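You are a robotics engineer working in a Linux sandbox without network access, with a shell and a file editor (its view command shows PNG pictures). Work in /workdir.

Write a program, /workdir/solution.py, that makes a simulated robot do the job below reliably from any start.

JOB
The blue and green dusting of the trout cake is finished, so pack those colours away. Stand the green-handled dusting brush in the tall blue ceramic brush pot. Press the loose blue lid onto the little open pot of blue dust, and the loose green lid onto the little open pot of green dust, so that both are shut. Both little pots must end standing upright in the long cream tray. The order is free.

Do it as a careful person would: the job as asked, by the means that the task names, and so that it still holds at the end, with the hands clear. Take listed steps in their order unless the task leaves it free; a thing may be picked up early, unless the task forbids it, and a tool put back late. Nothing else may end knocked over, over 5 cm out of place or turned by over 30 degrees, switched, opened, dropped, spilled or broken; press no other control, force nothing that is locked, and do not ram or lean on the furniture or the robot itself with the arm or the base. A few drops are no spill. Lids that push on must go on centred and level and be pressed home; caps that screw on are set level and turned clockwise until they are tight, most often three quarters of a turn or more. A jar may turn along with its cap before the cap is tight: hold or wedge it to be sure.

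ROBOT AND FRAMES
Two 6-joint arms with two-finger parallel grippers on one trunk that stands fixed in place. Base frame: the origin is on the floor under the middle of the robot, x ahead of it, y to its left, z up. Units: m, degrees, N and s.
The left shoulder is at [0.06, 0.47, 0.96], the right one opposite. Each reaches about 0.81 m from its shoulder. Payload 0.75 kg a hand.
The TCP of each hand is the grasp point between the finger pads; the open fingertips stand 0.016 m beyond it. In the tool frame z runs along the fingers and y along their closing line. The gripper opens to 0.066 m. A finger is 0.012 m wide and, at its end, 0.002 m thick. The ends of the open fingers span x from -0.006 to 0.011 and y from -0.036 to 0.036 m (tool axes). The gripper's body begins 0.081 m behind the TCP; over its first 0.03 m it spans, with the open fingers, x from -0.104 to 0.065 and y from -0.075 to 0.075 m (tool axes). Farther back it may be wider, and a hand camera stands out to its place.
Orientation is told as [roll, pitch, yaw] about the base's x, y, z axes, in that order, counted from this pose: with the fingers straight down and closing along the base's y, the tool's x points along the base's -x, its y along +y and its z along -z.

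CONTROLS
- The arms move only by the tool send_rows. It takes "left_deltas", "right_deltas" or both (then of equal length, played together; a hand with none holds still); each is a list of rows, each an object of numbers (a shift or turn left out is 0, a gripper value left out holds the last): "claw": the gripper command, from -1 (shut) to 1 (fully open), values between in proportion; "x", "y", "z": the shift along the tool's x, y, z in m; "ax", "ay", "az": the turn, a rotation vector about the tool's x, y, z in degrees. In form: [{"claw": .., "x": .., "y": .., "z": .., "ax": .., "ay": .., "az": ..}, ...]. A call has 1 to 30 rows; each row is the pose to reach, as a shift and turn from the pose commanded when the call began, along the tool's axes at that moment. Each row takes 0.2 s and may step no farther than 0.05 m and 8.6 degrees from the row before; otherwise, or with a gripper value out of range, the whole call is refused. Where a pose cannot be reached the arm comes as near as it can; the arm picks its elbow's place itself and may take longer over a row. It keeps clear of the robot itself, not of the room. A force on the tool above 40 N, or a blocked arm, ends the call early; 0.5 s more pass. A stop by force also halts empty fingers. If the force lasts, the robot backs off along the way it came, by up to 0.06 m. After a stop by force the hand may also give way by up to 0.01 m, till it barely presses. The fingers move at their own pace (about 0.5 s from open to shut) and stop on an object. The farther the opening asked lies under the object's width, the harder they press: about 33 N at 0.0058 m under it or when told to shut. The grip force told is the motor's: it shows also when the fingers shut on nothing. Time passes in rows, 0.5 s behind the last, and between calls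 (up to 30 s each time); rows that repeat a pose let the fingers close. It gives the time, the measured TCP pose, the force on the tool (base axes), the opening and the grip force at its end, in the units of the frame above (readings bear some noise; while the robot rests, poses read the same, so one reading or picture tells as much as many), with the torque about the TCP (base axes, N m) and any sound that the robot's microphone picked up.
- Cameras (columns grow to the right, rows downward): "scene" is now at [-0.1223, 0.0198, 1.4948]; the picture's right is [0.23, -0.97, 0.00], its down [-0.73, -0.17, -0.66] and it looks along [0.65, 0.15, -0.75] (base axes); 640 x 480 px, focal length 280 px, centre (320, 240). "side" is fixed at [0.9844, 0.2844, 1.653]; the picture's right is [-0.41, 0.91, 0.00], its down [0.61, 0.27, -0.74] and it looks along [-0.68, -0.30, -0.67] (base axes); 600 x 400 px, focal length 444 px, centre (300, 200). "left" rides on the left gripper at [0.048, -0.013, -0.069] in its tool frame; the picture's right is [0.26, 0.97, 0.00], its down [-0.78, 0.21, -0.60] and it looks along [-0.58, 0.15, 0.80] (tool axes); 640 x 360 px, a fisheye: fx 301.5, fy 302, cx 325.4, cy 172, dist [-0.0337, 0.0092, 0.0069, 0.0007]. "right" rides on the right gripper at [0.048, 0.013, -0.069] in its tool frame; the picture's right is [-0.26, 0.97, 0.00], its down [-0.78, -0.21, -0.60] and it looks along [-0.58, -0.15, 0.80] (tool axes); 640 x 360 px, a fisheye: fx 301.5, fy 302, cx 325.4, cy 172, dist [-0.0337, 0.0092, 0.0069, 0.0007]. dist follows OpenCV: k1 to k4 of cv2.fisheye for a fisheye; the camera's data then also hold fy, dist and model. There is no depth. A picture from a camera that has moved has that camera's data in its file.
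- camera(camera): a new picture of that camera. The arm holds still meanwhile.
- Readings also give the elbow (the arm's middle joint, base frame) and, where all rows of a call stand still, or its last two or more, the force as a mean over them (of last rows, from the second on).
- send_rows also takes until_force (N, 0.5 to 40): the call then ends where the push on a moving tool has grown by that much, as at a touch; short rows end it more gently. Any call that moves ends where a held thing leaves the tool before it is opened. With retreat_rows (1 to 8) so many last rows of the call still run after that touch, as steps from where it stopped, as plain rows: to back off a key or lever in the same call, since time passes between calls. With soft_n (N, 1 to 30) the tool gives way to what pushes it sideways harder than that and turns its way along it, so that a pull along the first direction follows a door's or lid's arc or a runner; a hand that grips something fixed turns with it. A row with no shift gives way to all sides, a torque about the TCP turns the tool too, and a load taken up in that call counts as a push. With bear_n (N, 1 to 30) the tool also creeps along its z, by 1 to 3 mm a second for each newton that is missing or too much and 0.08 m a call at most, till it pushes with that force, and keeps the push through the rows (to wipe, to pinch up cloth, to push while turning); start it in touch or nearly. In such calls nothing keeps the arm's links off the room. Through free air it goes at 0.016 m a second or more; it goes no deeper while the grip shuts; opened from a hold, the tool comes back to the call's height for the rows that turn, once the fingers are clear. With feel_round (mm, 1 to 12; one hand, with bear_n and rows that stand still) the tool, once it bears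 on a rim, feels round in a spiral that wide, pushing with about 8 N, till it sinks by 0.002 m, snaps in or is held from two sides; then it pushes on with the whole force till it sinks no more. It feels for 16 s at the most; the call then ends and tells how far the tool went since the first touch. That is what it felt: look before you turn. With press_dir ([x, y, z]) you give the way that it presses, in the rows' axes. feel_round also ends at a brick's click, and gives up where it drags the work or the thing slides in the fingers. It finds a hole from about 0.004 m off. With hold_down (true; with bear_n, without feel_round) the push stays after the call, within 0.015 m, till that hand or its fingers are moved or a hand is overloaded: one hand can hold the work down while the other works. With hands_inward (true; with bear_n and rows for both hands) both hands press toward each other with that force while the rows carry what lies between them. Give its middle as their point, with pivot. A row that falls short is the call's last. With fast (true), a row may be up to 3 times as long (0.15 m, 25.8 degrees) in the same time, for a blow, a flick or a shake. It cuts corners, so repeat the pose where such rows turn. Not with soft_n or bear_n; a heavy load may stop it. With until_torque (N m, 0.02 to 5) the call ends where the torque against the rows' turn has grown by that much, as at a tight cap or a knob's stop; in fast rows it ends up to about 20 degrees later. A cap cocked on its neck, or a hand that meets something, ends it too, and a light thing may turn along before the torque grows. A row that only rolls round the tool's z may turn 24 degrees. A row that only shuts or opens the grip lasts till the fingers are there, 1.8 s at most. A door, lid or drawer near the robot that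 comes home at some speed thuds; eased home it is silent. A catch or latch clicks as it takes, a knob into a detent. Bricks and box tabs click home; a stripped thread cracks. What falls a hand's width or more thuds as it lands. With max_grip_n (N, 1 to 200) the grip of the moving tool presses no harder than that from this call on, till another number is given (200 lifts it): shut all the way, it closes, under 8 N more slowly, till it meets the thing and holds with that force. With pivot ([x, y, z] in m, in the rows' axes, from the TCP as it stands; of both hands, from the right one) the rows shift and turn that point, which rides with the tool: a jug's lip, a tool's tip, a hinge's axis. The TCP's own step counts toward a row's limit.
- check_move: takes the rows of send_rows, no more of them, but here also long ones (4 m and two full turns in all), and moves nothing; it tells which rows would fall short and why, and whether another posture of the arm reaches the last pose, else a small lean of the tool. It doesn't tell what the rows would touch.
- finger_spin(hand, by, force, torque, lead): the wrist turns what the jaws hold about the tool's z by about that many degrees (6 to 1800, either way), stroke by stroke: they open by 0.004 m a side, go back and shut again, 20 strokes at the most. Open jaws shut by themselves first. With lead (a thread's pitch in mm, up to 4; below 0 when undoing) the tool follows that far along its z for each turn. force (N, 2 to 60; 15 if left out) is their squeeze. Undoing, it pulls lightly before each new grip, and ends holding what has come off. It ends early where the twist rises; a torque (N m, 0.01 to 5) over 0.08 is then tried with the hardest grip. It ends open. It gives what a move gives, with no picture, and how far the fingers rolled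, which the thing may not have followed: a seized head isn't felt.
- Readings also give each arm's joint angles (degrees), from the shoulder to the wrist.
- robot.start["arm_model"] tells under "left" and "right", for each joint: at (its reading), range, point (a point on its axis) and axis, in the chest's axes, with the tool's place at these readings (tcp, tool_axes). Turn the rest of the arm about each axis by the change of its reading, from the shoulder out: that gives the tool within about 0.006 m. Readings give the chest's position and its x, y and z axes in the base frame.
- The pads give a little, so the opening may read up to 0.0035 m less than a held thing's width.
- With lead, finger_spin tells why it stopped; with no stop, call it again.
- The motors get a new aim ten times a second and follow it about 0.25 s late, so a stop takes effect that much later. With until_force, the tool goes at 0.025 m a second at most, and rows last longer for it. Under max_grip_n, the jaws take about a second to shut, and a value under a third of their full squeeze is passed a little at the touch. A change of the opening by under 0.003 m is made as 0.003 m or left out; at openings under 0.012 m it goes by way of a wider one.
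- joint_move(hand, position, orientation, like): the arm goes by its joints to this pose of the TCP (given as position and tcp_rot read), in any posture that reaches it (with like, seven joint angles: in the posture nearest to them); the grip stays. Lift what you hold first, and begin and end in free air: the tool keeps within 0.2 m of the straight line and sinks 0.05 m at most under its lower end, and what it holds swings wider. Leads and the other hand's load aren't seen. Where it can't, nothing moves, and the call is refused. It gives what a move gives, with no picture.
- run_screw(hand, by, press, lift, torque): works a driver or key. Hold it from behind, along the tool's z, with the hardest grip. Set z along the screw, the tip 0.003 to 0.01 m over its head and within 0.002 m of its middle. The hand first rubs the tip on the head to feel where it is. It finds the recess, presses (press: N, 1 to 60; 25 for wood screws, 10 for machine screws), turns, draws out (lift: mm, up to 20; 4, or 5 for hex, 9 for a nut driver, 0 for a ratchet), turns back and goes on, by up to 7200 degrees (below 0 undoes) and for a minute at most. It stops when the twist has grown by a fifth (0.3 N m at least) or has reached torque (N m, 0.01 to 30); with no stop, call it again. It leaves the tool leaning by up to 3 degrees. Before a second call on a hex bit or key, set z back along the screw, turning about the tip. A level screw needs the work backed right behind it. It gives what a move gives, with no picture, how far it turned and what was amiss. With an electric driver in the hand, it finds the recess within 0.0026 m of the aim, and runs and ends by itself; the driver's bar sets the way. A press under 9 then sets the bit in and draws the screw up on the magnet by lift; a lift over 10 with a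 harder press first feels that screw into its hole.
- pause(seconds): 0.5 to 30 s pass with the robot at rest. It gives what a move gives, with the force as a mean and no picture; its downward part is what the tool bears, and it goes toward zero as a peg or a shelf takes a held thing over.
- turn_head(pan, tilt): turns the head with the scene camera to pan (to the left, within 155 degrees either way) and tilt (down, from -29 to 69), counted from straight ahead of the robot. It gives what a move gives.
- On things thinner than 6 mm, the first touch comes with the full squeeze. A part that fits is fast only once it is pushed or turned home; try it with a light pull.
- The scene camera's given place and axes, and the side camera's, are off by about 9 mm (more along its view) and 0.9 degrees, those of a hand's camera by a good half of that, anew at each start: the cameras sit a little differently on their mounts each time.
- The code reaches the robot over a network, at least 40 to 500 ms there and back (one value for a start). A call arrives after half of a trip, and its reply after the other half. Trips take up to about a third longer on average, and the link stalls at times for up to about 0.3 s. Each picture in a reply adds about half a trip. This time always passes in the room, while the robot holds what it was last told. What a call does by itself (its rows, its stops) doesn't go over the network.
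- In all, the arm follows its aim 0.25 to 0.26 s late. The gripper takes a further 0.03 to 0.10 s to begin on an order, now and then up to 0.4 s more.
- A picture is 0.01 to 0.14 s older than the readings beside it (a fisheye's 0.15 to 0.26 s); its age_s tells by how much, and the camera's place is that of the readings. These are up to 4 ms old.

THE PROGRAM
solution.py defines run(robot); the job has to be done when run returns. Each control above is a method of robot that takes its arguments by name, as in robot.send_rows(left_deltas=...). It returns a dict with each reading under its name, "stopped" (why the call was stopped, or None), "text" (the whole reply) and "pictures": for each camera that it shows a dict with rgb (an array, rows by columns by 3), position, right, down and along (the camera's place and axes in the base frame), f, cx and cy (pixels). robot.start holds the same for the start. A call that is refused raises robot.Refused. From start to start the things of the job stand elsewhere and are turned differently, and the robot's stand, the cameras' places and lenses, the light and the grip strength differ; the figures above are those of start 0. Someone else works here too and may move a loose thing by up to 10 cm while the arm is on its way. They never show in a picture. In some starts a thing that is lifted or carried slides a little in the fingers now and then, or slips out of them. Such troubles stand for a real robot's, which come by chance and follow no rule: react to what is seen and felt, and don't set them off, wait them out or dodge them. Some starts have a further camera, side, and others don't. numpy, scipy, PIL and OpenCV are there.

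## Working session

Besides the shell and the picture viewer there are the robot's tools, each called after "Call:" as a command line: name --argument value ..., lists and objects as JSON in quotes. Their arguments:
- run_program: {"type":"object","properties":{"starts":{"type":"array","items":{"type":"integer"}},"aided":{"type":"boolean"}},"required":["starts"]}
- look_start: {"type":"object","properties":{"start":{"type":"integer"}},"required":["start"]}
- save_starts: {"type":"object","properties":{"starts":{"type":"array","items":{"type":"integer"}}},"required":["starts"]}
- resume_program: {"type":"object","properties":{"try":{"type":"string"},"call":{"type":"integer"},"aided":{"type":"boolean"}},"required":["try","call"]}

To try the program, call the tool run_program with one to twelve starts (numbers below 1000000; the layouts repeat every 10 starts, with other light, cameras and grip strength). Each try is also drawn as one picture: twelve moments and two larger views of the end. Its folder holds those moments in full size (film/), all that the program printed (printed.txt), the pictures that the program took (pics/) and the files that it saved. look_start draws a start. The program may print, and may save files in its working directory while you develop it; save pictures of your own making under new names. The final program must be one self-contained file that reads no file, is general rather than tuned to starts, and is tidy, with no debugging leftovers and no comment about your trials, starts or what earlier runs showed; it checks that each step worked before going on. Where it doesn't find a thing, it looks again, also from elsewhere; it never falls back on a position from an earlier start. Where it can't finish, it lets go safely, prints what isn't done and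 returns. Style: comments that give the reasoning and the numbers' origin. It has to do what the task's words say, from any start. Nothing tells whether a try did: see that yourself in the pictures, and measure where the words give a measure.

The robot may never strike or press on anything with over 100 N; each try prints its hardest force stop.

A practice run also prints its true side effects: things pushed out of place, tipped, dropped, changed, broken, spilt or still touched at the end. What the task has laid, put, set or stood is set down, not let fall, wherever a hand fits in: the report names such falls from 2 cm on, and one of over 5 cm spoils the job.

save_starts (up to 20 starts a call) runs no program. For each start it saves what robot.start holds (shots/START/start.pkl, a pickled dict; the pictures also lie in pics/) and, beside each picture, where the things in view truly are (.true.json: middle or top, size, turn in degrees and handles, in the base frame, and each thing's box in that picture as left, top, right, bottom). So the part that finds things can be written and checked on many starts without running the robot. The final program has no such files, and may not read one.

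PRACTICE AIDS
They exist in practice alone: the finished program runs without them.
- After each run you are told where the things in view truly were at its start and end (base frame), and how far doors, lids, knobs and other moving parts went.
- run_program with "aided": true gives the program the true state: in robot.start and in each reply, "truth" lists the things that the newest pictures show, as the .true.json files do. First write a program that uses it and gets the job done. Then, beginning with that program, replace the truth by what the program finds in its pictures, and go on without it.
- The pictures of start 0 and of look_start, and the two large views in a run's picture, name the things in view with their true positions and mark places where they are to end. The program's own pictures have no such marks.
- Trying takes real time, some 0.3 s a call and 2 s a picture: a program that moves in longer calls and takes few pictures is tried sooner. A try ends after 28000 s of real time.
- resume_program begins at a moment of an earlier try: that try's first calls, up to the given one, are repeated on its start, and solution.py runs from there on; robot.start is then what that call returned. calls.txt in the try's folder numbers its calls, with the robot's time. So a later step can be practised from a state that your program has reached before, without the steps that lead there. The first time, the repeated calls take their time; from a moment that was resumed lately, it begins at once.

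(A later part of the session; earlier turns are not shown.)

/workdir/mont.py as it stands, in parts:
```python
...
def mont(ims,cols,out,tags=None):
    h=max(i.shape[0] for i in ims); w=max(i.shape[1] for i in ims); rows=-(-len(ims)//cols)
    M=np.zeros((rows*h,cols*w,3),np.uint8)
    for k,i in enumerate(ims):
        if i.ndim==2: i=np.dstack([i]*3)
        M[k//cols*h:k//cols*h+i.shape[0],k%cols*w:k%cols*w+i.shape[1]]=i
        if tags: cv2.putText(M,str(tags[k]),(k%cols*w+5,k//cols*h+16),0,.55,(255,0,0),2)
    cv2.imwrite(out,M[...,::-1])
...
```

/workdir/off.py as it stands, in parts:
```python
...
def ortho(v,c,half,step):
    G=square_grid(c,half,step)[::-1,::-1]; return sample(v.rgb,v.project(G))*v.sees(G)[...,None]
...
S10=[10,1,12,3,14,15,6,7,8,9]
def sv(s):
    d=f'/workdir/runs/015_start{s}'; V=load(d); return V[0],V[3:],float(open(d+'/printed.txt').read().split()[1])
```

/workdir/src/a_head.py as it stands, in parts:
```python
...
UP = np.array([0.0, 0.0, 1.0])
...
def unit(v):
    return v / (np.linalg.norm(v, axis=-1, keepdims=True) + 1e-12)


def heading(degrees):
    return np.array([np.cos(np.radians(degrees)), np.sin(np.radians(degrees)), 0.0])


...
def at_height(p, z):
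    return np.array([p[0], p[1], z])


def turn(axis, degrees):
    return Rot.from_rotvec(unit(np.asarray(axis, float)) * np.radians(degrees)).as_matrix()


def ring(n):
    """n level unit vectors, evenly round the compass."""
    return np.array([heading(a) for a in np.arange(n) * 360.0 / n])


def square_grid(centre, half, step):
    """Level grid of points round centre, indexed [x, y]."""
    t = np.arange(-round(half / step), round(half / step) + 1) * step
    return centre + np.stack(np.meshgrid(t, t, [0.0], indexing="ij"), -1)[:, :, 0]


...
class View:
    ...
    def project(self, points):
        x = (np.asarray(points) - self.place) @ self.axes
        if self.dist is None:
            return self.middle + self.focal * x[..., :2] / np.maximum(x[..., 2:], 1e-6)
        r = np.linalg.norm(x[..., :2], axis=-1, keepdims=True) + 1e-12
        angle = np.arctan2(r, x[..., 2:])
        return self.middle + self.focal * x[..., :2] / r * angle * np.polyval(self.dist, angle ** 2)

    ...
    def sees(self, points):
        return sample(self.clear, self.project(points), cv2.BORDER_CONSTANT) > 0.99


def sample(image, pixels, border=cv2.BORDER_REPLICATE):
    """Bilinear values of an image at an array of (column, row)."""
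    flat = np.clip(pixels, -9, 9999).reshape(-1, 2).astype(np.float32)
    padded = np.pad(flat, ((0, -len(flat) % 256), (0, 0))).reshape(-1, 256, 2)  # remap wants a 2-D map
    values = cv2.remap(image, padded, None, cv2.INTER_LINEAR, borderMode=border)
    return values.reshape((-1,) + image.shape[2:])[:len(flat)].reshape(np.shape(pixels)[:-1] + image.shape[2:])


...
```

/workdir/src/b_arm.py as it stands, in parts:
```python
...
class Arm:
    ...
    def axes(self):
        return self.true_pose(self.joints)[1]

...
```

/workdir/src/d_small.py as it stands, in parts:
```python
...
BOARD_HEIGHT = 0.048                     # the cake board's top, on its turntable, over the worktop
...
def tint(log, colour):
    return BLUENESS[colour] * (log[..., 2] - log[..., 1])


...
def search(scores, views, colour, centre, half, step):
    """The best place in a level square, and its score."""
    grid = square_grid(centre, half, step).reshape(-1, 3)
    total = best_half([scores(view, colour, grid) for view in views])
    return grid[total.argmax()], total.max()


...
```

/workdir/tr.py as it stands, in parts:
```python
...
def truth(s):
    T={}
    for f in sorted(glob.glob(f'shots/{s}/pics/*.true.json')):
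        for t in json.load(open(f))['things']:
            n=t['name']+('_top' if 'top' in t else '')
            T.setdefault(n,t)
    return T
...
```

```bash
cd /workdir && cat ex.py e6.py e8.py dev.py off.py tr.py mont.py
```

```text
SURVEY = [(-0.20, 0.00, 0.26, 0, 0), (-0.26, 0.05, 0.28, -10, -8), (-0.16, 0.10, 0.22, -30, 10), (-0.13, 0.06, 0.17, -20, 22),
          (-0.16, 0.00, 0.17, 0, 30), (-0.13, -0.07, 0.17, 25, 22), (-0.18, -0.12, 0.22, 35, 5), (-0.26, -0.06, 0.18, 10, 20),
          (-0.17, 0.00, 0.18, 0, 0)]
def survey(arm, spot):
    b = arm.towards(spot); views=[]
    arm.set_aim()
    for k,(ahead,left,up,yaw,lean) in enumerate(SURVEY):
        tip = at_height(spot, TOP_GUESS) + turn(UP,b) @ [ahead,left,up]
        axes = hand_axes(b+yaw, lean)
        while arm.solve(tip, axes) is None: tip = tip - heading(b)*0.01
        arm.move(tip, axes, 0.03)
        if k==0:
            for o in (0.02,0.045):
                arm.grip(o); views.append(arm.look())
            arm.grip(OPEN)
        views.append(arm.look())
    calibrate_mount(arm, views[:3]+views[4::2])
    top=calibrate_joints(arm, views[2:])
    print('top',top,'off',np.degrees(arm.offsets).round(2),'mount',arm.mount.round(2))
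    return views[2:], top

def leaning(a,t,y,lean):
    while a.solve(t,hand_axes(y,lean)) is None and lean<60: lean+=2
    return hand_axes(y,lean)
def go(a,t,y,lean,step=.02): a.move(t,leaning(a,t,y,lean),step)
def closeups(a,p,yaws=(-15,15,45)):
    V=[]
    for yaw in yaws:
        y=a.towards(p)+yaw; go(a,p-heading(y)*.045+UP*.07,y,15); V.append(a.look())
    return V
def tsay(a,t,c,ref=0):
    T=things(a.reply); l=T.get(c+' pot lid',{}); p=T.get(c+' dust pot',{})
    say(a,t,ref); print('     lid',l.get('centre'),l.get('tilt'),'pot',p.get('centre'),p.get('tilt'),'board',T.get('cake board',{}).get('tilt'),T.get('wooden turntable',{}).get('now'))
def begin(robot):
    T=things(robot.start)
    g=np.array(T['green dust pot']['centre']); b=np.array(T['blue dust pot']['centre'])
    a=Arm(robot,'left' if g[1]>0.03 else 'right')
    V,top=survey(a,(g+b)/2); z=top+BOARD_HEIGHT
    P={}
    for c in BLUENESS:
        P[c,'lid']=search(lid_scores,V,c,at_height((g+b)/2,z+.003),.15,.002)[0]-UP*.003
        P[c,'pot']=search(pot_scores,V,c,at_height((g+b)/2,z),.15,.003)[0]
    return a,V,top,P
def refind(V,c,kind,p,half=.03):
    sc,O,dz=(lid_scores,LID_OUTLINE,DISC_HEIGHT) if kind=='lid' else (pot_scores,POT_OUTLINE,0)
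    p=search(sc,V,c,p+UP*dz,half,.002)[0]-UP*dz
    p,_,q=fit_outline(V,O,p,.006); print(c,kind,mm(p),round(q,2)); return p
def pick(a,c,P):
    TAG[0]=c+' lid'; lid=refind(closeups(a,P[c,'lid'],(45,25)),c,'lid',P[c,'lid']); pot=P[c,'pot']
    y=30 if c=='green' else 10; yp=a.towards(pot)+10
    lean=10
    while any(a.solve(t,hand_axes(yy,lean)) is None for t,yy in((lid+UP*.03,y),(pot+UP*.05,yp))): lean+=2
    lean+=2; R=hand_axes(y,lean); print('lean',lean)
    a.grip(.044)
    a.hover(lid,R,.025); TAG[0]='hover'; v=a.look(); print('hover fit',mm(fit_outline([v],LID_OUTLINE,lid)[0]-lid))
    a.descend(lid,R,.002); tsay(a,'down',c,lid)
    a.grip(0); tsay(a,'grip',c,lid); TAG[0]='grip'; v=a.look(); f,_,q=fit_outline([v],LID_OUTLINE,lid,height=.0002)
    h=(f-a.tip)@a.axes; print('held',mm(h),q)
    a.move(lid+UP*.025,R,.006); tsay(a,'lift',c,lid); TAG[0]='held'; v=a.look()
    f,n,q=fit_outline([v],LID_OUTLINE,a.tip+a.axes@h,.004,.0002,.1); h=(f-a.tip)@a.axes; print('held seen',mm(h),n.round(3),q)
    go(a,lid+UP*.06,y,lean)
    return h,yp,lean
def seepot(a,c,pot,yp):
    V=[]; TAG[0]='pair'
    for s in (1,-1):
        go(a,pot+turn(UP,yp)@[-.035,.05*s,.085],yp,10); V.append(a.look())
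    for v in V: print('   single',mm(fit_outline([v],POT_OUTLINE,pot,.008,.0002)[0]))
    return refind(V,c,'pot',pot)
def run(robot):
  a,V,top,P=begin(robot)
  for c in ('green','blue'):
    a.grip(OPEN)
    h,yp,lean=pick(a,c,P); R=hand_axes(yp,lean); B=turn(UP,yp)
    pot=seepot(a,c,P[c,'pot'],yp)
    for off in ([2,0],[-2,0],[0,2],[0,-2],[1,0],[-1,0],[0,0]):
        d=B@[off[0],off[1],0]/1e3
        a.hover(pot-R@h+d,R,.045)
        TAG[0]='over'; v=a.look(); p,_,q=fit_outline([v],POT_FOOT,pot,.004,.0002); dp=(p-pot)@B; pot=at_height(p,pot[2]); t=pot-R@h
        a.descend(t+d+UP*.0255,R,.003); T=things(a.reply); print('== off',off,'fit',mm(dp),round(q,2),'got',mm((a.tip-t)@B),'true',mm((np.array(T[c+' pot lid']['centre'])-T[c+' dust pot']['centre'])@B),T[c+' pot lid']['tilt'],T['wooden turntable']['now'] if 'wooden turntable' in T else '')
    q=a.joints.copy(); TAG[0]='on'; a.look()
    for f in (8,14,20,26,31):
        a.push(q,f); tsay(a,f'press {f}',c,t)
    TAG[0]='pressed'; a.look(); a.push(q,3); tsay(a,'ease',c,t)
    a.move(t+UP*.045,R,.005); tsay(a,'pull',c,t); TAG[0]='pulled'; a.look()
    a.descend(t+UP*.024,R,.003); a.grip(.046); go(a,t+UP*.08,yp,lean); TAG[0]='after'; closeups(a,pot,(10,))
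def run(robot):
    T=things(robot.start); A={s:Arm(robot,s) for s in('left','right')}
    for a in A.values():
        a.set_aim(); a.move(a.shoulder+[.24,0,.2],hand_axes(0,0),.035)
    robot.turn_head(pan=0,tilt=45); o=robot.camera(camera='scene'); _LOG.append(dict(tag='head',side='scene',pic=o['pictures']['scene'],truth=o['truth'])); T.update(things(o))
    g=np.array(T['green dust pot']['centre']); b=np.array(T['blue dust pot']['centre'])
    a=A['left' if g[1]>0.03 else 'right']
    V,top=survey(a,(g+b)/2)
    for n in ('pot tray','brush pot','dusting brush'):
        p=at_height(T[n]['centre'],top); TAG[0]=n
        for yaw in (-20,25):
            y=a.towards(p)+yaw; lean=-4
            while a.solve(p-hand_axes(y,lean)@[-.075,0,.21],hand_axes(y,lean)) is None and lean<40: lean+=2
            a.move(p-hand_axes(y,lean)@[-.075,0,.21],hand_axes(y,lean),.03); a.look()


# ---- dev only
import pickle as _pk
_LOG=[]; TAG=['']
_look=Arm.look
def _look2(s):
    o=s.robot.camera(camera=s.side); pic=o['pictures'][s.side]
    class P:
        def camera(_,camera): return o
    r=s.robot; s.robot=P(); v=_look(s); s.robot=r
    import sys; f=sys._getframe(1)
    _LOG.append(dict(tag=TAG[0] or f.f_back.f_code.co_name+'.'+f.f_code.co_name,side=s.side,pic=pic,joints=s.joints,opening=s.opening,offsets=s.offsets.copy(),mount=s.mount.copy(),flange=s.flange.copy(),truth=o.get('truth'),time=s.reply['time'])); v.n=len(_LOG)-1; v.truth=things(o) if o.get('truth') else None
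    return v
Arm.look=_look2
def things(o):
    T={}
    for t in o['truth'] if isinstance(o['truth'],list) else o['truth']['things']: T[t['name']+('_top' if 'top' in t else '')]=t
    return T
def extra(o): return [l for l in o['text'].split('\n') if not l.startswith(('time:','left','right','chest','head'))]
def mm(x): return (np.asarray(x)*1e3).round(1).tolist()
def say(a,t,ref=0): print(t,'t',a.reply['time'],mm(a.tip-ref),'D',np.degrees(a.aim-a.joints).round(1).tolist(),'F',a.force.round(0).tolist(),'w',a.opening,a.reply[a.side+'_finger_force'],*extra(a.reply))
_run=run
def run(robot):
    try: _run(robot)
    finally: _pk.dump((_LOG,{k:v for k,v in robot.start.items() if k!='pictures'}),open('log.pkl','wb'))
import glob,pickle,time,sys
exec(''.join(open(f).read() for f in sorted(glob.glob('/workdir/src/*.py'))))
from mont import mont
from tr import truth,start
np.set_printoptions(precision=4,suppress=True,linewidth=200)
class Fake:
    def __init__(s,st): s.start=st
    def camera(s,camera): return {'pictures':{camera:s.pic}}
def old(s,side,idx):
    r=Fake(start(s)); a=Arm(r,side); L=pickle.load(open(f'runs/004_start{s}/log.pkl','rb')); V=[]
    for i in idx:
        l=L[i]; a.read({side+'_joint angles':l['q'],side+'_position':l['p'],side+'_tcp_rot':Rot.from_matrix(l['R']@FINGERS_DOWN).as_euler('xyz',degrees=True),side+'_gripper_width':l['w'],side+'_force':[0,0,0]}); r.pic=l['pic']; V.append(a.look())
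    return a,V
def ortho(v,c,half,step):
    G=square_grid(c,half,step)[::-1,::-1]; return sample(v.rgb,v.project(G))*v.sees(G)[...,None]
def poly(im,uv,col,s=1,closed=True):
    cv2.polylines(im,[np.round(((uv+.5)*s-.5)*16).astype(np.int32)],closed,col,1,cv2.LINE_AA,4)
def dots(im,uv,col,s=1,r=1):
    for u in np.reshape(uv,(-1,2)): cv2.circle(im,tuple(int(x) for x in np.clip(np.round((u+.5)*s-.5),-9,9999)),r,col,-1)
def crop(v,X,half=60,s=4,draw=()):
    c=np.round(v.project(X)).astype(int); im=cv2.warpAffine(v.rgb,np.float32([[s,0,(half-c[0])*s+(s-1)/2],[0,s,(half-c[1])*s+(s-1)/2]]),(int(2*half*s),)*2,flags=cv2.INTER_CUBIC)
    for P,col in draw: dots(im,v.project(P)-c+half,col,s)
    return np.ascontiguousarray(im[::-1,::-1])
def load(d):
    L,st=pickle.load(open(d+'/log.pkl','rb')); r=Fake(st); arms={s:Arm(r,s) for s in('left','right')}; V=[]
    for n,l in enumerate(L):
        if l['side'] in arms:
            a=arms[l['side']]; last=[k for k in L if k['side']==l['side']][-1]; a.offsets=last['offsets']; a.mount=last['mount']; a.flange=last.get('flange',np.zeros(6)); a.joints=l['joints']; a.opening=l['opening']; r.pic=l['pic']; v=a.look(); v.arm=a; v.tip=a.tip; v.tool=a.axes
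        else: v=View(l['pic'])
        v.tag=l['tag']; v.n=n; v.side=l['side']; v.time=l.get('time'); v.truth=l.get('truth'); V.append(v)
    return V
def lastrun(s=None): return sorted(glob.glob('/workdir/runs/*_start'+('*' if s is None else str(s))))[-1]
S10=[10,1,12,3,14,15,6,7,8,9]
def sv(s):
    d=f'/workdir/runs/015_start{s}'; V=load(d); return V[0],V[3:],float(open(d+'/printed.txt').read().split()[1])
import json,glob,pickle
def truth(s):
    T={}
    for f in sorted(glob.glob(f'shots/{s}/pics/*.true.json')):
        for t in json.load(open(f))['things']:
            n=t['name']+('_top' if 'top' in t else '')
            T.setdefault(n,t)
    return T
def start(s): return pickle.load(open(f'shots/{s}/start.pkl','rb'))
if __name__=='__main__':
  for s in range(20):
    T=truth(s); d=start(s)
    print('==',s,d['left_position'],d['right_position'],d['head pan, tilt'],d['chest position'],list(d['pictures']),d['pictures']['scene']['f'],d['pictures']['scene']['position'],d['pictures']['left']['f'])
    for n in sorted(T):
        t=T[n]
        if s<11: print('   ',n,t.get('centre',t.get('top')),t.get('size'),t.get('yaw'),t.get('tilt'),t.get('foot_top_z'))
import sys,pickle,cv2,numpy as np
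def mont(ims,cols,out,tags=None):
    h=max(i.shape[0] for i in ims); w=max(i.shape[1] for i in ims); rows=-(-len(ims)//cols)
    M=np.zeros((rows*h,cols*w,3),np.uint8)
    for k,i in enumerate(ims):
        if i.ndim==2: i=np.dstack([i]*3)
        M[k//cols*h:k//cols*h+i.shape[0],k%cols*w:k%cols*w+i.shape[1]]=i
        if tags: cv2.putText(M,str(tags[k]),(k%cols*w+5,k//cols*h+16),0,.55,(255,0,0),2)
    cv2.imwrite(out,M[...,::-1])
if __name__=='__main__':
    L=pickle.load(open(sys.argv[1]+'/log.pkl','rb'))
    idx=eval(sys.argv[2]) if len(sys.argv)>2 else range(len(L))
    mont([L[i]['pic']['rgb'] for i in idx],3,'pics/m.png',[f"{i} {L[i]['tag']}" for i in idx])
```

```bash
cd /workdir && cat > t6.py <<'E'
from off import *
ims=[]
for s in S10:
    h,V,top=sv(s); T=truth(s)
    c=at_height(T['pot tray']['centre'],top+.014)
    print(s,T['pot tray']['centre'],T['pot tray']['yaw'],T['cake board']['centre'],T['cake board']['yaw'],T['dusting brush']['centre'],T['dusting brush']['yaw'],T['brush pot']['centre'])
    ims+= [ortho(V[9],c,.2,.00125).astype(np.uint8)]
    ims+= [ortho(h,c,.2,.00125).astype(np.uint8)]
mont(ims,4,'pics/m.png')
E
python3 t6.py
```

```text
Traceback (most recent call last):
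  File "/workdir/t6.py", line 6, in <module>
    print(s,T['pot tray']['centre'],T['pot tray']['yaw'],T['cake board']['centre'],T['cake board']['yaw'],T['dusting brush']['centre'],T['dusting brush']['yaw'],T['brush pot']['centre'])
                                                         ~^^^^^^^^^^^^^^
KeyError: 'cake board'
```

View /workdir/pics/m.png

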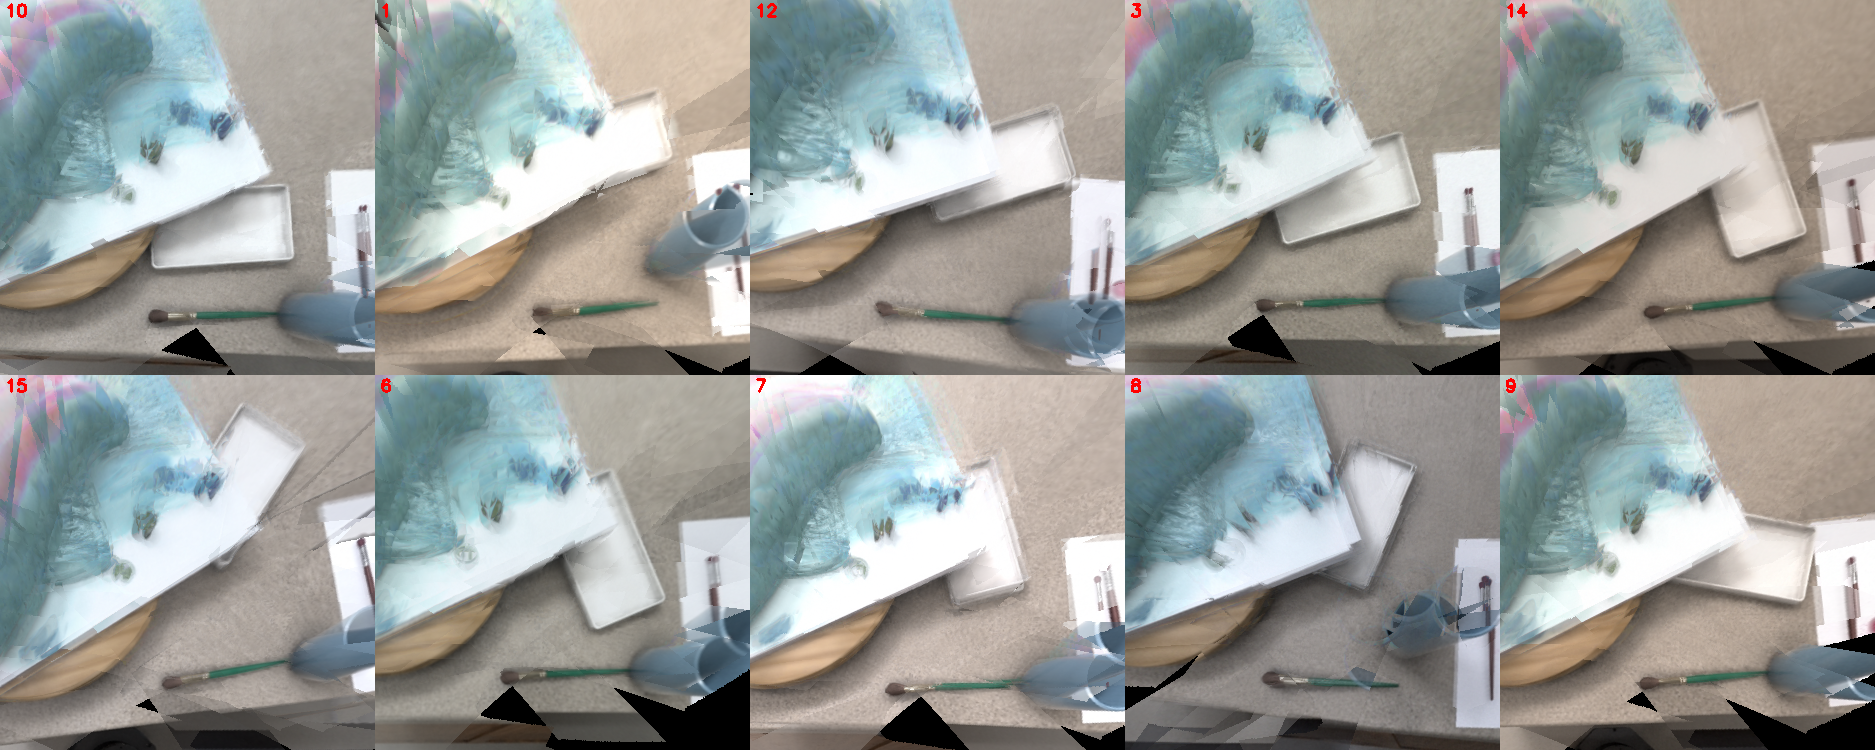

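View /workdir/start0/pics/000_scene.png

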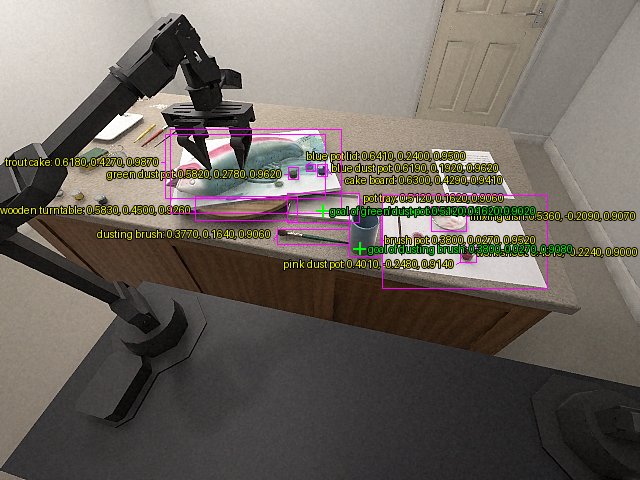

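```bash
cd /workdir && cat > t6.py <<'E'
from off import *
for s in S10:
    h,V,top=sv(s); T={}
    for v in [h]+V:
        for t in (v.truth if isinstance(v.truth,list) else v.truth['things']): T.setdefault(t['name'],t)
    if s==10:
        for n in T: print(T[n])
    print(s,V[0].side,*[(n[:7],T[n].get('centre'),T[n].get('yaw')) for n in ('pot tray','cake board','trout cake','dusting brush','brush pot') if n in T])
h,V,top=sv(10)
mont([v.rgb[::-1,::-1] for v in V],3,'pics/m.png')
E
python3 t6.py
```

```text
{'name': 'dusting brush', 'centre': [0.377, 0.164, 0.909], 'size': [0.021, 0.02, 0.205], 'yaw': 2.0, 'tilt': 92, 'foot_top_z': [0.895, 0.923]}
{'name': 'brush pot', 'centre': [0.38, 0.027, 0.955], 'size': [0.07, 0.07, 0.105], 'yaw': 89.0, 'tilt': 0, 'foot_top_z': [0.902, 1.007]}
{'name': 'blue dust pot', 'centre': [0.619, 0.192, 0.964], 'size': [0.029, 0.029, 0.028], 'yaw': 56.0, 'tilt': 0, 'foot_top_z': [0.95, 0.979]}
{'name': 'pot tray', 'top': [0.512, 0.162, 0.905], 'size': [0.2, 0.1], 'yaw': -84.0}
{'name': 'green dust pot', 'centre': [0.582, 0.278, 0.964], 'size': [0.029, 0.029, 0.028], 'yaw': 30.0, 'tilt': 0, 'foot_top_z': [0.95, 0.979]}
{'name': 'trout cake', 'centre': [0.618, 0.427, 0.99], 'size': [0.497, 0.314, 0.08], 'yaw': 114.0, 'tilt': 0, 'foot_top_z': [0.95, 1.03]}
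{'name': 'green pot lid', 'centre': [0.531, 0.311, 0.953], 'size': [0.034, 0.034, 0.005], 'yaw': 89.0, 'tilt': 0, 'foot_top_z': [0.95, 0.955]}
{'name': 'pink dust pot', 'centre': [0.401, -0.248, 0.917], 'size': [0.029, 0.029, 0.028], 'yaw': 109.0, 'tilt': 0, 'foot_top_z': [0.902, 0.931]}
{'name': 'wooden turntable', 'centre': [0.583, 0.45, 0.929], 'handles': [[0.392, 0.532, 0.929]], 'moves': 'turns', 'axis': [0.0, 0.0, 1.0], 'pivot': [0.583, 0.45, 0.92], 'now': -0.0, 'shut_open': [0.0, 360.0]}
{'name': 'cake board', 'centre': [0.63, 0.429, 0.944], 'size': [0.508, 0.378, 0.012], 'yaw': 114.0, 'tilt': 0, 'foot_top_z': [0.938, 0.95]}
{'name': 'work sheet', 'centre': [0.481, -0.224, 0.902], 'corners': [[0.324, -0.033, 0.902], [0.348, -0.432, 0.902], [0.638, -0.415, 0.903], [0.614, -0.015, 0.903]], 'top_z': 0.903, 'own_corners': [[0.638, -0.415, 0.903], [0.614, -0.015, 0.903], [0.324, -0.033, 0.902], [0.348, -0.432, 0.902]], 'lies_open': 1.0}
{'name': 'mixing dish', 'centre': [0.536, -0.209, 0.91], 'size': [0.1, 0.098, 0.014], 'yaw': 89.0, 'tilt': 0, 'foot_top_z': [0.902, 0.917]}
{'name': 'blue pot lid', 'centre': [0.641, 0.24, 0.953], 'size': [0.034, 0.034, 0.005], 'yaw': 89.0, 'tilt': 0, 'foot_top_z': [0.95, 0.955]}
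{'name': 'flat brush', 'centre': [0.463, -0.074, 0.906], 'size': [0.011, 0.007, 0.19], 'yaw': -85.0, 'tilt': 90, 'foot_top_z': [0.902, 0.909]}
{'name': 'pink pot lid', 'centre': [0.447, -0.123, 0.905], 'size': [0.034, 0.034, 0.005], 'yaw': 89.0, 'tilt': 180, 'foot_top_z': [0.902, 0.908]}
10 left ('pot tra', None, -84.0) ('cake bo', [0.63, 0.429, 0.944], 114.0) ('trout c', [0.618, 0.427, 0.99], 114.0) ('dusting', [0.377, 0.164, 0.909], 2.0) ('brush p', [0.38, 0.027, 0.955], 89.0)
1 left ('pot tra', None, 111.0) ('cake bo', [0.586, 0.467, 0.94], 121.0) ('trout c', [0.574, 0.463, 0.986], 121.0) ('dusting', [0.365, 0.174, 0.905], 9.0) ('brush p', [0.45, 0.065, 0.951], -174.0)
12 right ('pot tra', None, 110.0) ('cake bo', [0.594, -0.311, 0.941], 110.0) ('trout c', [0.582, -0.312, 0.987], 110.0) ('dusting', [0.323, -0.557, 0.905], -2.0) ('brush p', [0.316, -0.694, 0.951], 85.0)
3 left ('pot tra', None, -74.0) ('cake bo', [0.647, 0.395, 0.94], 114.0) ('trout c', [0.635, 0.393, 0.986], 114.0) ('dusting', [0.391, 0.134, 0.905], 2.0) ('brush p', [0.392, -0.004, 0.951], 89.0)
14 left ('pot tra', None, -161.0) ('cake bo', [0.561, 0.489, 0.933], 118.0) ('trout c', [0.549, 0.487, 0.979], 118.0) ('dusting', [0.325, 0.21, 0.898], 6.0) ('brush p', [0.336, 0.073, 0.944], 93.0)
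15 left ('pot tra', None, -34.0) ('cake bo', [0.557, 0.409, 0.933], 122.0) ('trout c', [0.546, 0.406, 0.979], 122.0) ('dusting', [0.34, 0.115, 0.897], 10.0) ('brush p', [0.36, -0.021, 0.943], 97.0)
6 left ('pot tra', None, -159.0) ('cake bo', [0.666, 0.464, 0.943], 114.0) ('trout c', [0.654, 0.462, 0.988], 114.0) ('dusting', [0.409, 0.204, 0.907], 1.0) ('brush p', [0.41, 0.067, 0.953], 89.0)
7 left ('pot tra', None, 12.0) ('cake bo', [0.682, 0.472, 0.947], 112.0) ('trout c', [0.67, 0.47, 0.992], 112.0) ('dusting', [0.42, 0.216, 0.911], 0.0) ('brush p', [0.418, 0.079, 0.957], 87.0)
8 right ('pot tra', None, 157.0) ('cake bo', [0.599, 0.084, 0.948], 109.0) ('trout c', [0.587, 0.084, 0.994], 109.0) ('dusting', [0.324, -0.157, 0.913], -3.0) ('brush p', [0.391, -0.277, 0.959], -115.0)
9 left ('pot tra', None, 79.0) ('cake bo', [0.586, 0.428, 0.951], 116.0) ('trout c', [0.574, 0.426, 0.997], 116.0) ('dusting', [0.341, 0.157, 0.916], 4.0) ('brush p', [0.347, 0.019, 0.962], 91.0)
```

View /workdir/pics/m.png

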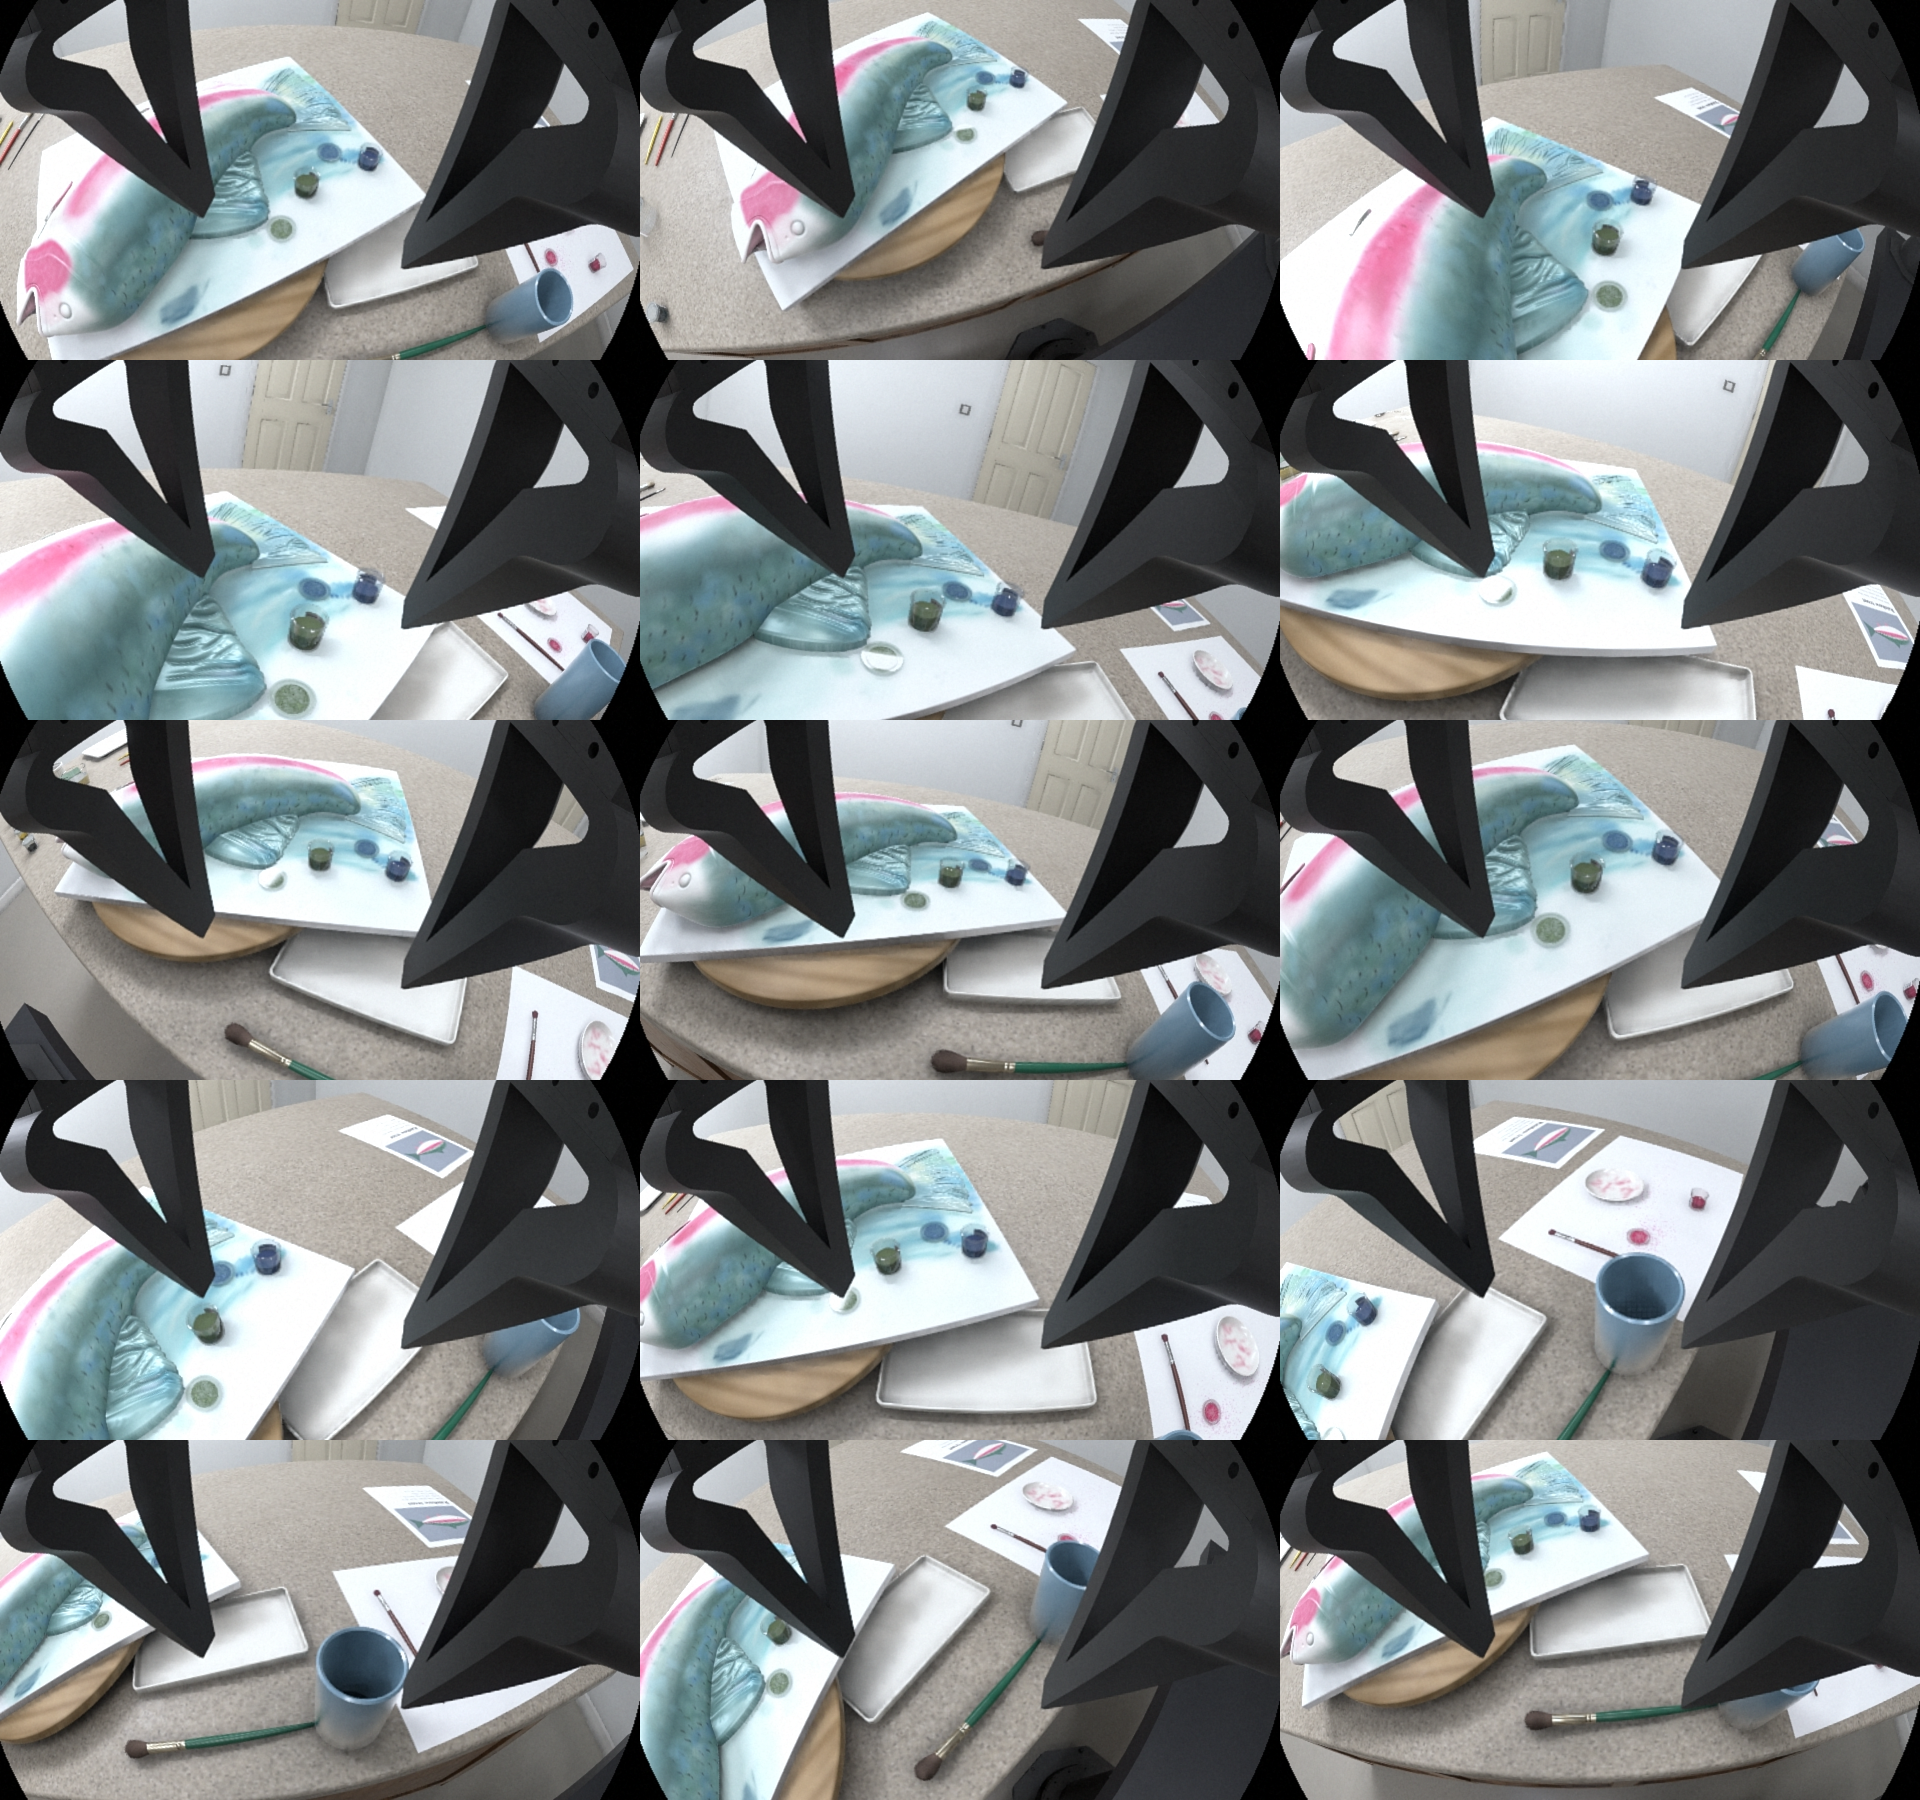

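```bash
cd /workdir && cat > src/e_big.py <<'E'

# ---------------------------------------------------------------------------- board, tray, brush and its pot

# Lengths, widths and heights (m) of the things, as measured.
BOARD_SIZE = (0.508, 0.378)
TRAY_SIZE, TRAY_HEIGHT, TRAY_FLOOR = (0.215, 0.115), 0.014, 0.003
JAR_RADIUS, JAR_HEIGHT, JAR_FLOOR = 0.035, 0.105, 0.009  # "jar" is the tall brush pot
BRUSH_LENGTH, HANDLE_LENGTH, HANDLE_HEIGHT = 0.205, 0.125, 0.005


class Block:
    """A level rectangle, grown by radius, that fills the room from the worktop up to its top."""

    def __init__(self, top, yaw=0.0, size=(0.0, 0.0), radius=0.0):
        self.top, self.yaw, self.half, self.radius = top, yaw, np.array(size) / 2, radius
        self.axes = turn(UP, yaw)

    def beside(self, points):
        """How far outside its outline points lie, seen from above; negative inside."""
        out = abs((points - self.top) @ self.axes[:, :2]) - self.half
        return np.linalg.norm(out.clip(0), axis=-1) + out.max(-1).clip(None, 0) - self.radius

    def distance(self, points):
        beside, above = self.beside(points), points[..., 2] - self.top[2]
        return np.hypot(beside.clip(0), above.clip(0)) + np.maximum(beside, above).clip(None, 0)

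    def hides(self, view, points):
        rays = view.place - points
        rays = rays * (self.top[2] - points[..., 2:]) / rays[..., 2:]
        return np.any([self.beside(points + rays * share) < 0.006 for share in np.linspace(0, 1, 5)], axis=0)


def level_map(feature, views, grid, blocks=()):
    """The mean of a feature over the views that see each grid point; and whether any does."""
    total, count = 0, 0
    for view in views:
        seen = view.sees(grid)
        for block in blocks:
            seen &= ~block.hides(view, grid)
        seen = ndimage.binary_erosion(seen, iterations=2)[..., None]
        total, count = total + feature(sample(view.log, view.project(grid))) * seen, count + seen
    return np.dstack([total / np.maximum(count, 1), count > 0]).astype(np.float32)


def best_match(field, grid, stamp, reach, yaws):
    """Slide and turn a stamp (a function of its own x and y) over a map: best middle, yaw and score."""
    offsets = square_grid(np.zeros(3), reach, grid[1, 0, 0] - grid[0, 0, 0])
    field = np.pad(field, [(len(offsets) // 2,) * 2] * 2 + [(0, 0)])

    def match(yaw):
        scores = cv2.matchTemplate(field, stamp(offsets @ turn(UP, yaw)).astype(np.float32), cv2.TM_CCORR)
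        return scores.max(), yaw, scores.argmax()

    _, rough, _ = max(map(match, yaws))
    score, yaw, cell = max(map(match, rough + np.linspace(-0.75, 0.75, 7) * (yaws[1] - yaws[0])))
    return grid.reshape(-1, 3)[cell], yaw, score


def find_rectangle(views, centre, half, size, step, blocks=()):
    """A pale rectangle on the beige worktop, at centre's height, and the share of its outline that shows."""
    shape = Block(np.zeros(3), size=size)

    def slopes(log):
        slope = np.dstack(np.gradient(cv2.GaussianBlur(log[..., 2], (0, 0), 0.6)))
        return slope / np.maximum(np.linalg.norm(slope, axis=2, keepdims=True), 0.1)

    def stamp(points):
        # An edge that is in sight but isn't there counts against; a hidden one doesn't count.
        beside = shape.beside(points)
        inward = unit(-np.dstack(np.gradient(beside)))
        line = np.clip(1 - abs(beside) / step, 0, None)[..., None]
        return np.dstack([inward, np.full(beside.shape, -0.35)]) * line / line.sum() / 0.65

    grid = square_grid(centre, half, step)
    middle, yaw, share = best_match(level_map(slopes, views, grid, blocks), grid, stamp,
                                    np.hypot(*size) / 2 + step, np.arange(0, 180, 2))
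    return Block(middle, yaw, size), share


def jar_scores(view, _, feet):
    """How much (0 to 1) the upper half of a blue cylinder stands out over each foot point."""
    across = unit(np.cross(feet - view.place, UP))[..., None, None, :]
    rows = feet[..., None, None, :] + UP * np.array([0.06, 0.08, 0.1])[:, None, None]
    points = rows + across * JAR_RADIUS * np.array([-1.15, -0.85, 0, 0.85, 1.15])[:, None]
    rim = feet[..., None, :] + ring(8) * (JAR_RADIUS - 0.005) + UP * JAR_HEIGHT

    def blueness(at):
        log = sample(view.log, view.project(at))
        return np.clip((log[..., 2] - log[..., 0]) / 0.25, 0, 1) * np.clip(tint(log, "blue") / 0.08, 0, 1)

    flank = blueness(points).mean(-2)
    inside = np.minimum(flank[..., 1:4].min(-1), blueness(rim).mean(-1))
    return (inside - flank[..., ::4].mean(-1)).clip(0) * view.sees(feet + UP * 0.08)


def find_brush(views, centre, half, blocks=()):
    """The lying brush: its handle's tip, the heading of its bristles, and how well (0 to 1) it shows."""
    step = 0.002

    def ridges(log):
        # Top hats keep only what is thinner than 25 and 45 mm: the green handle, the brown bristles.
        green = ndimage.white_tophat(log[..., 1] - (log[..., 0] + log[..., 2]) / 2, 13)
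        dark = ndimage.black_tophat(log[..., 1], 23)
        return np.dstack([np.clip(green / 0.15 - 0.3, 0, 1), np.clip(dark / 0.4 - 0.4, 0, 1)])

    def stamp(points):
        along, across = points[..., 0] + BRUSH_LENGTH / 2, abs(points[..., 1])

        def patch(first, last, width):
            inside = (along > first) & (along < last) & (across < width / 2)
            return inside / inside.sum()

        green = 0.7 * patch(0, HANDLE_LENGTH, 0.006) - 0.2 * patch(HANDLE_LENGTH, 0.16, 0.006)
        return np.dstack([green, 0.3 * patch(0.178, 0.203, 0.014), 0 * along])

    grid = square_grid(centre, half, step)
    middle, yaw, score = best_match(level_map(ridges, views, grid, blocks), grid, stamp,
                                    BRUSH_LENGTH / 2 + step, np.arange(0, 360, 4))
    return middle - heading(yaw) * BRUSH_LENGTH / 2, yaw, score

E
cat >> off.py <<'E'
def alltruth(V):
    T={}
    for v in V:
        for t in (v.truth if isinstance(v.truth,list) else v.truth['things']): T.setdefault(t['name'],t)
    return T
def mm(x): return (np.asarray(x)*1e3).round(1).tolist()
def corners(b): return b.top+np.array([[1,1,0],[1,-1,0],[-1,-1,0],[-1,1,0]])*np.r_[b.half,0]@b.axes.T
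E
cat > t6.py <<'E'
from off import *
ims=[]
for s in S10:
    h,V,top=sv(s); T=alltruth([h]+V); S=V[:9]
    spot=(np.array(T['green dust pot']['centre'])+T['blue dust pot']['centre'])/2
    t0=time.time()
    B,qb=find_rectangle(S,at_height(spot,top+BOARD_HEIGHT),.5,BOARD_SIZE,.005); t1=time.time()
    J,qj=search(jar_scores,S,None,at_height(spot,top),.42,.008); t2=time.time()
    J,qj=search(jar_scores,S,None,J,.012,.002)
    JB=Block(J+UP*JAR_HEIGHT,radius=JAR_RADIUS)
    Tr,qt=find_rectangle(S,at_height(spot,top+TRAY_HEIGHT),.36,TRAY_SIZE,.003,[B,JB]); t3=time.time()
    p,y,q=find_brush(S,at_height(J,top+HANDLE_HEIGHT),.35,[B,JB]); t4=time.time()
    w=lambda a,m=180:round((a+m/2)%m-m/2,1)
    print(s,'B',mm(B.top-T['cake board']['centre'])[:2],w(B.yaw-T['cake board']['yaw']),round(qb,2),'J',mm(J-T['brush pot']['centre'])[:2],round(qj,2),'T',mm(Tr.top-T['pot tray']['top'])[:2],w(Tr.yaw-T['pot tray']['yaw']),round(qt,2),'Br',mm(p+heading(y)*.1025-T['dusting brush']['centre'])[:2],w(y-90-T['dusting brush']['yaw'],360),round(q,2),np.diff([t0,t1,t2,t3,t4]).round(1))
E
python3 t6.py
```

```text
10 B [-4.5, -24.0] -1.5 0.49 J [-13.5, -18.0] 0.63 T [-10.5, -20.0] -1.5 0.53 Br [-8.5, -13.0] -2.0 0.92 [0.8 0.2 1.1 2.1]
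1 B [13.0, -16.5] -4.0 0.15 J [-9.0, 1.5] 0.17 T [-70.0, -259.5] -15.0 0.21 Br [-4.0, 2.5] -4.0 0.83 [0.9 0.2 1.2 2. ]
12 B [7.0, -16.5] -2.0 0.25 J [-13.0, -0.5] 0.6 T [-256.0, 367.5] -26.0 0.2 Br [-8.0, 4.5] -3.0 0.86 [0.9 0.2 1.2 2.1]
3 B [8.0, 11.5] 0.5 0.51 J [9.0, 5.5] 0.33 T [10.0, 7.5] 1.0 0.5 Br [8.0, 9.5] 1.0 0.93 [0.9 0.2 1.2 2. ]
14 B [2.0, 5.0] 0.5 0.49 J [215.0, 221.0] 0.09 T [4.0, 7.0] 0.0 0.57 Br [2.0, 6.0] 0.0 0.97 [0.9 0.2 1.2 2. ]
15 B [10.5, -6.5] 1.0 0.45 J [230.5, 281.5] 0.16 T [-112.5, -210.5] 45.5 0.31 Br [10.5, -6.5] 0.0 0.93 [0.9 0.2 1.2 2. ]
6 B [7.5, 21.5] 1.5 0.39 J [19.5, 11.5] 0.36 T [17.5, 19.5] 1.5 0.52 Br [14.5, 18.5] 2.0 0.95 [0.9 0.2 1.3 2.1]
7 B [-256.5, -648.0] -20.5 0.09 J [7.5, 2.0] 0.16 T [-311.5, -3.0] 82.0 0.14 Br [-4.5, -3.0] 2.0 0.84 [0.9 0.2 1.2 2. ]
8 B [-331.5, -630.0] 71.5 0.13 J [5.5, -7.0] 0.48 T [-191.5, 7.0] -73.0 0.17 Br [4.5, -15.0] 2.0 0.88 [0.9 0.2 1.2 2.1]
9 B [5.5, 5.5] 1.0 0.49 J [214.5, 202.5] 0.09 T [7.5, 6.5] 2.0 0.29 Br [6.5, 6.5] 1.0 0.97 [0.9 0.2 1.2 2. ]
```

```bash
cd /workdir && cat > t7.py <<'E'
from off import *
import warnings; warnings.simplefilter('ignore')
ims=[]
for s in [10,1,12,15,7,8]:
    h,V,top=sv(s); T=alltruth([h]+V); S=V[:9]
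    c=at_height(T['cake board']['centre'],top+BOARD_HEIGHT); A=turn(UP,T['cake board']['yaw']-90)
    G=c+square_grid(np.zeros(3),.27,.004)[15:-15]@A.T
    H=np.arange(0,.1,.005); C=[]; t0=time.time()
    for z in H:
        P=G+UP*z; tot=0; sq=0; n=0
        for v in S:
            px=v.project(P); l=sample(v.log,px)[...,0]; w=ndimage.binary_erosion(v.sees(P),iterations=2)
            g=np.dstack(np.gradient(l)); g=g/(np.linalg.norm(g,axis=2,keepdims=True)+.02)*w[...,None]
            tot=tot+g; sq=sq+(g**2).sum(2); n=n+w
        C.append(cv2.GaussianBlur(((tot**2).sum(2)-sq)/np.maximum(n*(n-1),6),(0,0),2))
    C=np.array(C); C[0]+=.01; hh=H[C.argmax(0)]; hh=ndimage.median_filter(hh,5); print(time.time()-t0)
    o=sample(S[8].rgb,S[8].project(G))[::-1,::-1]
    ims+=[cv2.resize(i,None,fx=3,fy=3) for i in (o,cv2.applyColorMap((hh[::-1,::-1]*2550).astype(np.uint8),cv2.COLORMAP_JET)[...,::-1])]
mont(ims,4,'pics/m.png')
E
python3 t7.py
```

```text
0.48885631561279297
0.48316359519958496
0.4915306568145752
0.4882986545562744
0.4967536926269531
0.47745299339294434
```

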